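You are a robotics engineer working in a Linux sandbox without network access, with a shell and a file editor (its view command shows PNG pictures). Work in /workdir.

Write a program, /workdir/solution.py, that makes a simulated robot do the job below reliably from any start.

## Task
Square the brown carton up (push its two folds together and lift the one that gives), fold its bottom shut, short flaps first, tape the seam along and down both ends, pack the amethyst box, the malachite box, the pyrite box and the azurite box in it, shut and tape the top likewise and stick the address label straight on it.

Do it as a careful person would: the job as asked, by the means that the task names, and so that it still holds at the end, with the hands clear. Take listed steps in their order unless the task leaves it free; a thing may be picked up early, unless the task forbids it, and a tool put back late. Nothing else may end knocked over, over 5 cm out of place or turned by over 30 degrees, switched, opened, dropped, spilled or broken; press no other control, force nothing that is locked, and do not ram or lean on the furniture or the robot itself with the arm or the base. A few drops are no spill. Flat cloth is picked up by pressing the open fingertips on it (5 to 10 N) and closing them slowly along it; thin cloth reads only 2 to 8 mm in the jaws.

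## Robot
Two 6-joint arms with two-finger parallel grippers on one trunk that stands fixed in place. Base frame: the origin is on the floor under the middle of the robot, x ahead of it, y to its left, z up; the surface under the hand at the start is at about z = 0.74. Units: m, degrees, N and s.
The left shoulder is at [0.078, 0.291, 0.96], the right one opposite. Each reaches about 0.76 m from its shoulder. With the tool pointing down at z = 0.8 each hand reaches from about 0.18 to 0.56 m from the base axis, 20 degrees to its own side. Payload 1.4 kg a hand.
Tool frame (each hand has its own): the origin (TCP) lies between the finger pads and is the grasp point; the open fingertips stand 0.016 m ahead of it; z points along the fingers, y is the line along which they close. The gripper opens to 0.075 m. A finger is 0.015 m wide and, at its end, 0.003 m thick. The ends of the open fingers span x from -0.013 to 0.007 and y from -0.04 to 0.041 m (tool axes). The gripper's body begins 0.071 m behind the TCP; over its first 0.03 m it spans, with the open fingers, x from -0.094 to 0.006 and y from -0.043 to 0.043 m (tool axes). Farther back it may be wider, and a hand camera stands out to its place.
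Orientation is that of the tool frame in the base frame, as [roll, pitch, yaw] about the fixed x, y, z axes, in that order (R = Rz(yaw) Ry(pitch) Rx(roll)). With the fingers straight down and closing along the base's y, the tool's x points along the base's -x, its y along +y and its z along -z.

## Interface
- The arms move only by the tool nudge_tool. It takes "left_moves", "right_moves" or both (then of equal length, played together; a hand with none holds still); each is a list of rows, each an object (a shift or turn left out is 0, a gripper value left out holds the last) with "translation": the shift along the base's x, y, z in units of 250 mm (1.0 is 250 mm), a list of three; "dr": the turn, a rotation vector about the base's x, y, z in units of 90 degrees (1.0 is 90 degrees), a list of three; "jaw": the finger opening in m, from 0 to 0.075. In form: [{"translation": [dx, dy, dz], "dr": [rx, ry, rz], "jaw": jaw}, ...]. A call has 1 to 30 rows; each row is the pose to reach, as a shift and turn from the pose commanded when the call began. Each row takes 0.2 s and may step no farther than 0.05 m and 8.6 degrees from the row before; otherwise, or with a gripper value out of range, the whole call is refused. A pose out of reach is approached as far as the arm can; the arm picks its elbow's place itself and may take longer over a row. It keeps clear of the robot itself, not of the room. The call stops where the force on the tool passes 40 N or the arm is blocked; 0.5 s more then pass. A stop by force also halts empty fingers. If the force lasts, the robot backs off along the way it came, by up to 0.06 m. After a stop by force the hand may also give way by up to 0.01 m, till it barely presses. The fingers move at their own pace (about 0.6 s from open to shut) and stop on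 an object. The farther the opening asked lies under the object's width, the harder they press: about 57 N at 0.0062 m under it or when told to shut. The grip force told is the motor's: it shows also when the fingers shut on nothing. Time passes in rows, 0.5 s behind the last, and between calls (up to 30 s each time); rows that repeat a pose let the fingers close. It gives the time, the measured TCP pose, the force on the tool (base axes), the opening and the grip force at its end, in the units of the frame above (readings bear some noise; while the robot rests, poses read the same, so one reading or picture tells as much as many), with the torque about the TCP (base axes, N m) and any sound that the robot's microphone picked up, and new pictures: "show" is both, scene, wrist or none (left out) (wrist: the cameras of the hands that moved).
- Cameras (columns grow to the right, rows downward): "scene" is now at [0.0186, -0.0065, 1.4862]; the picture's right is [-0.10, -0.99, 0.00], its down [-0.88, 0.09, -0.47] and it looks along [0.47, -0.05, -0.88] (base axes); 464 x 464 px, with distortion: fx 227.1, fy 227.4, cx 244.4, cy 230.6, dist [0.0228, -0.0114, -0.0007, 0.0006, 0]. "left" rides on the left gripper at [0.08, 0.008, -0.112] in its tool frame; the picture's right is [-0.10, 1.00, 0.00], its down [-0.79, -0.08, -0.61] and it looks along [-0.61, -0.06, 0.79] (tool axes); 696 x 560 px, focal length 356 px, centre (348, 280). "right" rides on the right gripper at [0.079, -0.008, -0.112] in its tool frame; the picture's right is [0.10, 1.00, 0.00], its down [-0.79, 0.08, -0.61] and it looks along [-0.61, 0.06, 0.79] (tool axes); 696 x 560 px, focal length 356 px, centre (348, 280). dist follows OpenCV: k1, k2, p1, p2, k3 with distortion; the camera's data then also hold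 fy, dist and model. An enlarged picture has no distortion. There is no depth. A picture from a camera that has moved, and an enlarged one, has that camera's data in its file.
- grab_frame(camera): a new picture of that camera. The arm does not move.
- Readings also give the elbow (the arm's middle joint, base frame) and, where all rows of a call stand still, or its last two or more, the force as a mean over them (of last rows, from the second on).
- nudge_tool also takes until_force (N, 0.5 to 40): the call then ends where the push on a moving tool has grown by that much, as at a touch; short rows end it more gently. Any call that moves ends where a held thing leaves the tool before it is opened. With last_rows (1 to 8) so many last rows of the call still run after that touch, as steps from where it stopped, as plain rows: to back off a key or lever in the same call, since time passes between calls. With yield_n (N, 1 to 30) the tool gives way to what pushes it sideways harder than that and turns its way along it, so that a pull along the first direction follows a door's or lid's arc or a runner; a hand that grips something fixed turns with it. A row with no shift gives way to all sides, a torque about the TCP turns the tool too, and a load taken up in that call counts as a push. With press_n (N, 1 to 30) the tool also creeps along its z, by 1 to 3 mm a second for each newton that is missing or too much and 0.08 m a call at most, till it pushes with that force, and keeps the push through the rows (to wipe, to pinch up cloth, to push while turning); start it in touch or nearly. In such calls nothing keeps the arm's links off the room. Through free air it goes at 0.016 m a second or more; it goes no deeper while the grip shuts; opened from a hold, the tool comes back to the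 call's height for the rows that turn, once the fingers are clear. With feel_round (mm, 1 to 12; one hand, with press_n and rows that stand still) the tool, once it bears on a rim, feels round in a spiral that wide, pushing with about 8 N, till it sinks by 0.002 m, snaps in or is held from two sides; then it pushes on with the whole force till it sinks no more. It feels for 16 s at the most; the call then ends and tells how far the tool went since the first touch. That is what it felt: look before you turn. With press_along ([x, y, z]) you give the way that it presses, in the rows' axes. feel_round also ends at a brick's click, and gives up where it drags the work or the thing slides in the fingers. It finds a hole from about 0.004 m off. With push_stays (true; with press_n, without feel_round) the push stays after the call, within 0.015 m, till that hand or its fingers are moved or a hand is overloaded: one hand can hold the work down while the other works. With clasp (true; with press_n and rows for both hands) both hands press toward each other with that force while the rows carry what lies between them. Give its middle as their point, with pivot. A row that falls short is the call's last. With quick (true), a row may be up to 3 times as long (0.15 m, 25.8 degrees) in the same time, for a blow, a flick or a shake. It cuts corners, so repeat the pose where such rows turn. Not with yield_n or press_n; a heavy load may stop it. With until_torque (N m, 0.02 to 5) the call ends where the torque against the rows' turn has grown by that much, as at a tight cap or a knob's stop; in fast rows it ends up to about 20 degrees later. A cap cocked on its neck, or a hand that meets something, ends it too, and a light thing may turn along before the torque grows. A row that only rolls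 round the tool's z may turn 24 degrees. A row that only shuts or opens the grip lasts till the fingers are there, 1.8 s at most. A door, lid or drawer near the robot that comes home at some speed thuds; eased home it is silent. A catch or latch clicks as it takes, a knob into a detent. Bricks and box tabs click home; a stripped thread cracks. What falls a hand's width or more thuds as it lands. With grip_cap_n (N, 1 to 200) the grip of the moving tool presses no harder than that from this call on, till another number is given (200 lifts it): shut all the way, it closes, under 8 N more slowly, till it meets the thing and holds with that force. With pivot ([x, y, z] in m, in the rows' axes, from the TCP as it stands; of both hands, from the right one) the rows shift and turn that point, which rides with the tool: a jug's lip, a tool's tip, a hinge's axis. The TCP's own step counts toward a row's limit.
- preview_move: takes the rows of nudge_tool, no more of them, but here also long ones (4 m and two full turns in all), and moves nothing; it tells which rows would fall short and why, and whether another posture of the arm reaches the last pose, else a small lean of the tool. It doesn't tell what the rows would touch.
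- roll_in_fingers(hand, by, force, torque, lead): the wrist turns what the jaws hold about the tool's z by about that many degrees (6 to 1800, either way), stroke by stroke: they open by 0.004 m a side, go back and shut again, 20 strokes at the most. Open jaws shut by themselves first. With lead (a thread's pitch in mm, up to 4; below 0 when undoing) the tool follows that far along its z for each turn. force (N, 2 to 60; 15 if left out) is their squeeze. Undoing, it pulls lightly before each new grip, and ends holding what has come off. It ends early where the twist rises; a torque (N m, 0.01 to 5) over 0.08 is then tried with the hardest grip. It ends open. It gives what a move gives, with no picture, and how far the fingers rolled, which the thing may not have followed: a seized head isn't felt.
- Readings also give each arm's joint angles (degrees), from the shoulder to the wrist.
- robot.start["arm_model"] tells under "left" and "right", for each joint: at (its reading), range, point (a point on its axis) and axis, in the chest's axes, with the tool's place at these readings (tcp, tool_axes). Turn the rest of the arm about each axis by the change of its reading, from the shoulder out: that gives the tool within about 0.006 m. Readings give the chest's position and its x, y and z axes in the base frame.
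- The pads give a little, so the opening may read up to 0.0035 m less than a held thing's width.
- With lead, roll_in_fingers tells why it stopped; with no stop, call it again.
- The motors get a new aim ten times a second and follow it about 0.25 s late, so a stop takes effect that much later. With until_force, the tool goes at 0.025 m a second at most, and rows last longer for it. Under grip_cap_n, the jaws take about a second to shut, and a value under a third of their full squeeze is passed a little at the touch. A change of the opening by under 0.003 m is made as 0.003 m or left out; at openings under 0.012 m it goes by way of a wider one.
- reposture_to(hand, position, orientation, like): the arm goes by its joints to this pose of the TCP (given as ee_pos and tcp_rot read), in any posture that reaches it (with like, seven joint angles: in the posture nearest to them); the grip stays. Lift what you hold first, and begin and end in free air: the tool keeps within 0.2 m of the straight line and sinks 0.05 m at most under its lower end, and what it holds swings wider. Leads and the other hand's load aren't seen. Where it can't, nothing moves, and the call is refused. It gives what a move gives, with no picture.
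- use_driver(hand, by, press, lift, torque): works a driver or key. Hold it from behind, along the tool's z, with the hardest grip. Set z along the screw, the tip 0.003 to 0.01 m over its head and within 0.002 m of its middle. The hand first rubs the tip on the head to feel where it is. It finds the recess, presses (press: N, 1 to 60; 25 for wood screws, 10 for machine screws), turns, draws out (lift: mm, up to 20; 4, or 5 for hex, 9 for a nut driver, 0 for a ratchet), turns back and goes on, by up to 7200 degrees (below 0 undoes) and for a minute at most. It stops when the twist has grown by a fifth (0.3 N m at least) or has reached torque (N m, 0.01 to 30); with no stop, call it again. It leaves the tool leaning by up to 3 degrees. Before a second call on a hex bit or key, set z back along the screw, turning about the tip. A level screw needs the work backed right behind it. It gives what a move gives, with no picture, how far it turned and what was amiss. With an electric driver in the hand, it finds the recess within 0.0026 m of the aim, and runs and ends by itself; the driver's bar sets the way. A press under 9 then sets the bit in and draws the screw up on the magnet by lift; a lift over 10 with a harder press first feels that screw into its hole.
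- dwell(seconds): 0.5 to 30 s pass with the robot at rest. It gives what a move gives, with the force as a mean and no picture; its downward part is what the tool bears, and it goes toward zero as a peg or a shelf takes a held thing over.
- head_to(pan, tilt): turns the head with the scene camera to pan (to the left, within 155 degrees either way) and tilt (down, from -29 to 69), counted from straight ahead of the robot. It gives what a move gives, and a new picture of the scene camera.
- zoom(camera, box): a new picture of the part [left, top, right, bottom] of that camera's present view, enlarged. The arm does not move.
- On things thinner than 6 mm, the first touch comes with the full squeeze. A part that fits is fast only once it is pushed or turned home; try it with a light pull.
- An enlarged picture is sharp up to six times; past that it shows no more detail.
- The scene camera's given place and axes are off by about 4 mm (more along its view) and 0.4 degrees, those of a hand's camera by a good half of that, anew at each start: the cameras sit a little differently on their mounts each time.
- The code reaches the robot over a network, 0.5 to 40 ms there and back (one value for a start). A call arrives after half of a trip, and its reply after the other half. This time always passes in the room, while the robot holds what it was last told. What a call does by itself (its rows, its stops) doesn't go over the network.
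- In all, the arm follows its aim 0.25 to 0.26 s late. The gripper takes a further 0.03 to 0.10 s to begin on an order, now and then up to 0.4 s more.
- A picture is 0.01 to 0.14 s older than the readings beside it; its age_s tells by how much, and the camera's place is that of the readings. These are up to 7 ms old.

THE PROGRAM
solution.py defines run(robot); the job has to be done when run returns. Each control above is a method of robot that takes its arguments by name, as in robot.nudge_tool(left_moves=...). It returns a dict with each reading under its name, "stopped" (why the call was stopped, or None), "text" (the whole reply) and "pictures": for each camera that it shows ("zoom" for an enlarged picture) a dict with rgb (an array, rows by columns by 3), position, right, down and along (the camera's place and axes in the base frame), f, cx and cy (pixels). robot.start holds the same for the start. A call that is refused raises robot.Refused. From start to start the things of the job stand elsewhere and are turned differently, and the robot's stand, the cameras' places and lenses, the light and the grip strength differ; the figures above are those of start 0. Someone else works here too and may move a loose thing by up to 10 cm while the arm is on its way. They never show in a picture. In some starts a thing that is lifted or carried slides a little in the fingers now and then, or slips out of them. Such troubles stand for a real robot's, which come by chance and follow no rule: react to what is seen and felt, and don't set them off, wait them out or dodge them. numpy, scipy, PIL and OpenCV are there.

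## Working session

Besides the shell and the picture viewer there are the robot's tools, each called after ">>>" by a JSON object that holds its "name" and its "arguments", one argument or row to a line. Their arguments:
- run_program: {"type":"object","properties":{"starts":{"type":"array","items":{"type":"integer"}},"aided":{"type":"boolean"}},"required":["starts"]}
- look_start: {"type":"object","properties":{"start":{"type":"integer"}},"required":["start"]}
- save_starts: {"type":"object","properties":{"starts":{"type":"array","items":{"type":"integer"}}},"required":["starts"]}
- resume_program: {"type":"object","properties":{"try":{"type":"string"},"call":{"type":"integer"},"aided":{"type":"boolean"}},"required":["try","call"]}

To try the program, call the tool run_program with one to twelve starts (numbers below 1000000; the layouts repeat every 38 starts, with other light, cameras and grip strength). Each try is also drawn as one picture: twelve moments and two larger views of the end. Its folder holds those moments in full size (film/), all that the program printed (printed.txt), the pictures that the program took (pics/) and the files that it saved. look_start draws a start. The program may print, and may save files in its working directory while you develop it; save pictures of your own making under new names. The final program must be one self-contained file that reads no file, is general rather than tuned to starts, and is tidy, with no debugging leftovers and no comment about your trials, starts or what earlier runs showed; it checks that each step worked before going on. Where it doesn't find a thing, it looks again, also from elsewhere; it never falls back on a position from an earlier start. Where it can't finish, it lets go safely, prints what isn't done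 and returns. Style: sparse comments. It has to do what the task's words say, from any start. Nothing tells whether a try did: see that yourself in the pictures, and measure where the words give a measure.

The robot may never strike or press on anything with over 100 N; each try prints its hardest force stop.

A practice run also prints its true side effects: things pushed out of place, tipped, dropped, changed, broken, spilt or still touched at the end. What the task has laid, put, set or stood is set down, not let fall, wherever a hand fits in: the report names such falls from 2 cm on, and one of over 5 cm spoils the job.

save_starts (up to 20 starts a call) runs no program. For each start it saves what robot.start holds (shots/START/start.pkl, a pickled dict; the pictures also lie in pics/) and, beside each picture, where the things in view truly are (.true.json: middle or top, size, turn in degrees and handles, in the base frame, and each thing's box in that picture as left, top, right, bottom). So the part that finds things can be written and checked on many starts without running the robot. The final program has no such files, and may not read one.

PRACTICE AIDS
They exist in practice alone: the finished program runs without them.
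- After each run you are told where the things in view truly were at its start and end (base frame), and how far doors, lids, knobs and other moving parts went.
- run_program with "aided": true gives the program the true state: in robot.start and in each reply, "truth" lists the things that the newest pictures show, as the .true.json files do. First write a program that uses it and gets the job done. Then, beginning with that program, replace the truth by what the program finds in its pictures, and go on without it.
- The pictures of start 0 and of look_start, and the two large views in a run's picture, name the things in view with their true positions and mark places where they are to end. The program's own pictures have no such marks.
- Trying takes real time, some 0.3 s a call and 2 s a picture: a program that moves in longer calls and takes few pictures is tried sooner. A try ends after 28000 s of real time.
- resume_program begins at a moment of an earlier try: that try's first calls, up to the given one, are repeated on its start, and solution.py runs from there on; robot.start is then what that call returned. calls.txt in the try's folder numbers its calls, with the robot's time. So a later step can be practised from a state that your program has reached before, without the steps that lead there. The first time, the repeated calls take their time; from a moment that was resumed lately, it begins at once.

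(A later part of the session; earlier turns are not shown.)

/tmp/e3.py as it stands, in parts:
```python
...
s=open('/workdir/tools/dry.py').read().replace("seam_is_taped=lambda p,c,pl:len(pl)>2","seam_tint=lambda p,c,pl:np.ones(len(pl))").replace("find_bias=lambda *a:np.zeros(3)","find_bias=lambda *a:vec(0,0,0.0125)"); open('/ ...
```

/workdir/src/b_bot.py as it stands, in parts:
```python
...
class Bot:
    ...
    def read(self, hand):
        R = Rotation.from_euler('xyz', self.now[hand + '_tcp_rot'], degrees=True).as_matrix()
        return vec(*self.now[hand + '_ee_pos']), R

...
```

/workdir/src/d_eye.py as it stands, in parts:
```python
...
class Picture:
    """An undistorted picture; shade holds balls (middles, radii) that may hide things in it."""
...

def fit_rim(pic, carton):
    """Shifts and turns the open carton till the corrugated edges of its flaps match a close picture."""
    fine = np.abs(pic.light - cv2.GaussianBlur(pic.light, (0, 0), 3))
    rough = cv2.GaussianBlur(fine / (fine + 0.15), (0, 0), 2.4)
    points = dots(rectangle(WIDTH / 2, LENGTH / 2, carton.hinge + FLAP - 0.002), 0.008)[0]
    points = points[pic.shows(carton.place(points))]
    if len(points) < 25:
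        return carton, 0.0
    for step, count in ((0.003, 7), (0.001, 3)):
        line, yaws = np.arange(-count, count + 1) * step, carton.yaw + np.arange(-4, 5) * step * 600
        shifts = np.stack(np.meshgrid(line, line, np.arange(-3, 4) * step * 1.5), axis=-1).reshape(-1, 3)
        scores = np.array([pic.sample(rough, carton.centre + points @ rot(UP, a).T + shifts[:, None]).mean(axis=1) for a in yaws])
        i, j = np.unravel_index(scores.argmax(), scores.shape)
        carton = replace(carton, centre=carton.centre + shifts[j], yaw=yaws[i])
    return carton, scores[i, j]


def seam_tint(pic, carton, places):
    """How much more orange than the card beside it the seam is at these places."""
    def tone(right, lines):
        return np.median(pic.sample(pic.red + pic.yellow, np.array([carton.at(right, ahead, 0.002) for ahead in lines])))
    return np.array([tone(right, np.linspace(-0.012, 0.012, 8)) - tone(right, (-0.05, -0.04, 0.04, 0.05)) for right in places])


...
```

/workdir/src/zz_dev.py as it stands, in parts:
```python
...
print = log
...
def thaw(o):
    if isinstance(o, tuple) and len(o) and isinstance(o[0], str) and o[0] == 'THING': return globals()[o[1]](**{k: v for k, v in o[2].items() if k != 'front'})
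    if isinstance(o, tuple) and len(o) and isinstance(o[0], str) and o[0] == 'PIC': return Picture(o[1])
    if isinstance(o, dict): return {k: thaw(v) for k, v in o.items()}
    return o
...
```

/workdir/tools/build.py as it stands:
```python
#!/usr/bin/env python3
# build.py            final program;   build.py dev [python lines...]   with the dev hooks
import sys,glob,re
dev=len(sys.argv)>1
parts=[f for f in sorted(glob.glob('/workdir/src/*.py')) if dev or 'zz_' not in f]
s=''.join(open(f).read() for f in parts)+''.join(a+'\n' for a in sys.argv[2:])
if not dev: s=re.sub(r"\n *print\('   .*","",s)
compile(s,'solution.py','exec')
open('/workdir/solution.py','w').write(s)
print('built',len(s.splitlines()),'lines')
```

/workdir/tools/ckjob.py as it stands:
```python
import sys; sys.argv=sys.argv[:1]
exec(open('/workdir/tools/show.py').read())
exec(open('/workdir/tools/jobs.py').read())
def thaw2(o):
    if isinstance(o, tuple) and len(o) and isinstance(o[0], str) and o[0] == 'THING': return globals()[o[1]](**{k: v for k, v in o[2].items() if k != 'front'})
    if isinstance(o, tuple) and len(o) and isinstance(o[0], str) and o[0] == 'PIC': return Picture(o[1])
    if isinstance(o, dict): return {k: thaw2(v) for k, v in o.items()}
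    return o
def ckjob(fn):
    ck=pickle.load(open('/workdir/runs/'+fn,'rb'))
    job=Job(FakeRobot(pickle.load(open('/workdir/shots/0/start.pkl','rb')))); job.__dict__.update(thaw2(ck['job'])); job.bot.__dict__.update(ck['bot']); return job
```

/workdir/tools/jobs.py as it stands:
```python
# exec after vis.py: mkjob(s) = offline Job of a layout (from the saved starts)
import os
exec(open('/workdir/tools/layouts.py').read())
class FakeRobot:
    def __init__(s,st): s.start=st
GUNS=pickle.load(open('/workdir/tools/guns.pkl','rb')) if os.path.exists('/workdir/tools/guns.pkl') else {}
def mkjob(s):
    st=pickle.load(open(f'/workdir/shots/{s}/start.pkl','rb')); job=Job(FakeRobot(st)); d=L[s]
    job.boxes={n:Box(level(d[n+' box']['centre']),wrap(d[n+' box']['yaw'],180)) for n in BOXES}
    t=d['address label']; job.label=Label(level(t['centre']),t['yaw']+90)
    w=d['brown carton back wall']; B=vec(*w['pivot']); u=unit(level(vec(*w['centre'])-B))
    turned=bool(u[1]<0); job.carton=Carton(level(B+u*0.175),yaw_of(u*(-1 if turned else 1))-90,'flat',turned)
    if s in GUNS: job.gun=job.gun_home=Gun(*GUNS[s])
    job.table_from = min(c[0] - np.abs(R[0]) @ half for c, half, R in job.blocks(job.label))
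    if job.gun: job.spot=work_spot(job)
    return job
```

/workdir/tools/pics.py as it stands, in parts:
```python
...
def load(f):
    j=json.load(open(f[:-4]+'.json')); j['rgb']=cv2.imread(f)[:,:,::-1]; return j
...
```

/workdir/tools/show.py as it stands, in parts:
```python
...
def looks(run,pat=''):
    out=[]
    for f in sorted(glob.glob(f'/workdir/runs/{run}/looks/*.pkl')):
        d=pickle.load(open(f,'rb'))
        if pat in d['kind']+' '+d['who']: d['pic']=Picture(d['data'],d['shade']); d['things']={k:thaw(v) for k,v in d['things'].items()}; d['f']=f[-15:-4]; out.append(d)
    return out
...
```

```bash
cd /workdir && cat > /tmp/b.py <<'EOF'
exec(open('/workdir/tools/ckjob.py').read())
import os,inspect
src=open('/workdir/src/d_eye.py').read(); s=src[src.index('def fit_rim'):src.index('def seam_tint')]
exec(s.replace('def fit_rim','def fit_rim2').replace('(0.003, 7)','(0.003, 10)').replace('np.arange(-3, 4) * step','np.arange(-(count // 2) - 1, count // 2 + 2) * step'))
mm=lambda v: np.round(v*1000).astype(int)
n=0
for run in sorted(os.listdir('/workdir/runs')):
  if int(run[:3])<108: continue
  for f in sorted(glob.glob(f'/workdir/runs/{run}/looks/*.pkl')):
    d=pickle.load(open(f,'rb'))
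    if d['kind']=='left' and 'stow' in d['who'] and d['now']['left_width']<0.049:
        pic=Picture(d['data'],d['shade']); c=thaw(d['things']['carton']); a,sa=fit_rim(pic,c); b,sb=fit_rim2(pic,c); n+=1
        if np.linalg.norm(a.centre-b.centre)>0.0025: print(run,f[-15:-4],round(float(sa),2),round(float(sb),2),mm(a.centre-c.centre),mm(b.centre-c.centre),round(a.yaw-c.yaw),round(b.yaw-c.yaw))
print(n)
EOF
time python3 /tmp/b.py
```

```text
108_start16 00961.5_104 0.47 0.48 [-10   3  -6] [-21  10 -29] -2 -2
137
real	0m24.985s
user	0m22.182s
sys	0m3.968s
```

```bash
cd /workdir && python3 tools/build.py dev && (time python3 tools/dry.py 23 30) 2>&1 | tail -8 | cut -c1-200; df -h /workdir | tail -1
```

```text
built 2682 lines
  File "<string>", line 1559, in stand_up
  File "<string>", line 1516, in raise_up
  File "<string>", line 864, in find_tip
AttributeError: 'NoneType' object has no attribute 'scale'

real	0m21.774s
user	0m21.857s
sys	0m0.048s
/dev/vda        252G   19G   64G  23% /
```

```bash
cd /workdir && cat tools/dry.py
```

```text
# dry.py [starts]: whole job on a perfect robot without pictures; reports poses near the limits and arms that touch things or each other
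import sys,glob,pickle,traceback,re as _re,builtins,time
args=sys.argv[1:]; sys.argv=sys.argv[:1]
src=''.join(open(f).read() for f in sorted(glob.glob('/workdir/src/*.py')) if 'zz_' not in f)
src=src.replace('raise Trouble(f\'there is no free','RAISE(f\'there is no free').replace("raise Trouble('the tape gun is out","RAISE('the tape gun is out").replace('raise Trouble(f\'the {name} box cannot','RAISE(f\'the {name} box cannot').replace("raise Trouble('there is no room","RAISE('there is no room")
src=src.replace('raise Trouble(','(').replace("            give_up(","            (").replace("        give_up(","        (").replace('folds.floor = felt','pass')
src=_re.sub(r"\n *print\('   .*","",src).replace("if bot.point('left', GRIP_AT)[2] - seen","if 1 or bot.point('left', GRIP_AT)[2] - seen")
exec(src); np.set_printoptions(precision=3,suppress=True,linewidth=200)
exec(open('/workdir/tools/jobs.py').read())
def RAISE(s): raise Trouble(s)
def who(): return '<'.join(f.name for f in traceback.extract_stack()[::-1] if f.name[0] not in '<_' and f.name not in ('who','go','play','main','note_bad'))[:44]
BAD={}
def note_bad(kind,v,*more):
    k=kind+' '+who()
    if k not in BAD or v<BAD[k][0]: BAD[k]=(round(float(v)),*more)
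TRUE={}
_loaded=loaded
def _play(self,paths,**o):
    n=len(next(iter(paths.values())))
    for h,path in paths.items():
        w=min(path,key=lambda p:room(h,p))
        if room(h,w)<1: note_bad('reach '+h,room(h,w),np.round(joints(h,w[0],w[1])[0]).astype(int).tolist())
    if 'travel' in who():
        for i in range(0,n,2):
            b={h:self.balls(h,paths[h][i] if h in paths else self.aim[h]) for h in HANDS}
            d=(np.linalg.norm(b['left'][0][:,None]-b['right'][0],axis=2)-b['left'][1][:,None]-b['right'][1]).min()
            if d<0.005: note_bad('arms',d*1000)
            for h in paths:
                g=gap(*b[h],JOB.label.blocks()[1:]+[k for t in JOB.boxes.values() for k in t.blocks()])
                if g<-0.001: note_bad('touch '+h,g*1000)
    for h,path in paths.items():
        self.aim[h]=path[-1][:2]
        for p in path:
            if p[2] is not None: self.now[h+'_width']=p[2]
Bot.play=_play; Bot.read=lambda s,h: s.aim[h] if hasattr(s,'aim') else (links(h,PARK)[4:]); Bot.wait=lambda s,t:None
Job.turn_head=Job.look=Job.look_from=lambda *a:None
def _see(s,*o,**st): s.carton=replace(s.carton,**st); s.others=[]
Job.see_carton=_see; Job.look_round=lambda s:(s.park(),setattr(s,"packed",[n for n in BOXES if n not in s.boxes])); Job.boxes_stay=lambda s:True; Job.find=lambda s,n,f,last,span:last
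fit=lambda pic,t,*a:(t,1); fit_rim=fit; shows_box=lies_inside=wall_is_taped=lambda *a:True; flap_stands=lambda *a:False; seam_tint=lambda p,c,pl:np.ones(len(pl))
find_roller=lambda pic,P:P; held_label_twist=lambda p,P,y:0; find_label=lambda *a:Label(JOB.carton.centre,-90)
fit_tilted=lambda pic,t,*a:t
find_bias=lambda *a:vec(0,0,0.0125)
class P0:
    light=yellow=np.zeros((4,4))
    def shows(s,P,*a): return np.ones(len(P),bool)
    def sample(s,im,P): return np.ones(len(P))
Job.look=lambda *a:P0()
_mg=move_gun
def move_gun(job,there):
    if job.carton.stance=='flat': print('   moves gun first',there)
    _mg(job,there)
EDGE=pickle.load(open('/workdir/tools/edges.pkl','rb'))
def main(s,seed):
    global JOB
    job=JOB=mkjob(s); r=np.random.default_rng(seed); BAD.clear(); job.table_from=EDGE[s]+r.uniform(-0.012,0.012)
    cam=vec(*r.uniform(-0.012,0.012,2),0)
    for n in job.boxes: job.boxes[n]=replace(job.boxes[n],centre=job.boxes[n].centre-cam)
    job.carton=replace(job.carton,centre=job.carton.centre-cam); job.label=replace(job.label,centre=job.label.centre-cam)
    job.bot.offset={h:cam+vec(*r.uniform(-0.006,0.006,2),0) for h in HANDS}
    G={0:(534,-539,5),1:(516,-538,3),2:(599,-492,11),4:(459,-404,11),5:(515,-501,3),7:(479,-500,35),8:(571,-428,32),10:(564,-498,-14),12:(517,-420,35),14:(514,-523,3),17:(392,-324,4),20:(594,-474,-7),21:(589,-500,7),25:(429,-457,11),33:(520,-447,11),34:(558,-540,8),6:(350,-520,20),9:(430,-580,20),16:(360,-540,0),18:(460,-500,12),19:(450,-550,20),24:(380,-470,-10),27:(470,-440,11),29:(460,-530,18),30:(350,-520,-10),31:(470,-350,20)}
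    g=G.get(s) or (1000*(EDGE[s]+r.uniform(0.15,0.33)),1000*min(r.uniform(-0.56,-0.33),job.carton.centre[1]-0.27),r.uniform(-20,35))
    job.gun=job.gun_home=Gun(vec(g[0],g[1],0)/1000,g[2]); job.label_side=-1 if job.carton.turned else 1
    job.spot=work_spot(job); t=time.time(); head=f'{s} gun {np.round(g)} edge {EDGE[s]} spot {np.round(job.spot[:2],2)}'
    for what,step in STEPS[2:]:
        try: step(job)
        except Trouble as e: print(head,'TROUBLE',what,e); break
    print(head,f'{time.time()-t:.0f}s',*[f'\n     {k} {v}' for k,v in BAD.items()],flush=True)
for s in map(int,args or range(38)): main(s%38,s)
```

```bash
cd /workdir && ls && wc -l solution.py && python3 -c "import ast;ast.parse(open('solution.py').read())" && tail -5 solution.py && cat tools/ov.sh && df -h /workdir | tail -1
```

```text
exp
old
pics
runs
shots
solution.py
src
start0
tools
2682 solution.py
                for h in HANDS: b.offset[h] = KNOWN['cam'].copy()
            log('  cam', mm(KNOWN['cam'][:2]), 'flat', mm(job.carton.centre[:2]), round(job.carton.yaw), job.carton.turned, 'spot', mm(job.spot[:2]), 'edge', round(job.table_from, 2), 'gun', mm(job.gun.centre[:2]), round(job.gun.yaw))
        if step is calibrate: log('  offsets', *[mm(b.offset[h]) for h in HANDS])
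    log('end', b.now['t'], tstate(b))
DROP = [None, 0]; DROPS = 0; CHANCE = 0.6; SEED = 0; LAST = 99; CHEAT = False; FORCE = None
#!/bin/bash
# ov.sh RUN : troubles per start
for d in /workdir/runs/$1_start*; do echo "#### ${d##*/}"; grep -E "^==|TROUBLE|FAILED|^end|!!|Traceback|Error|^[a-z]" $d/log.txt | awk '/^==/{h=$2" "$3" "$4;next}{if(h!=""){print "  ["h"]";h=""} print}' | cut -c1-170; done
/dev/vda        252G   19G   64G  23% /
```

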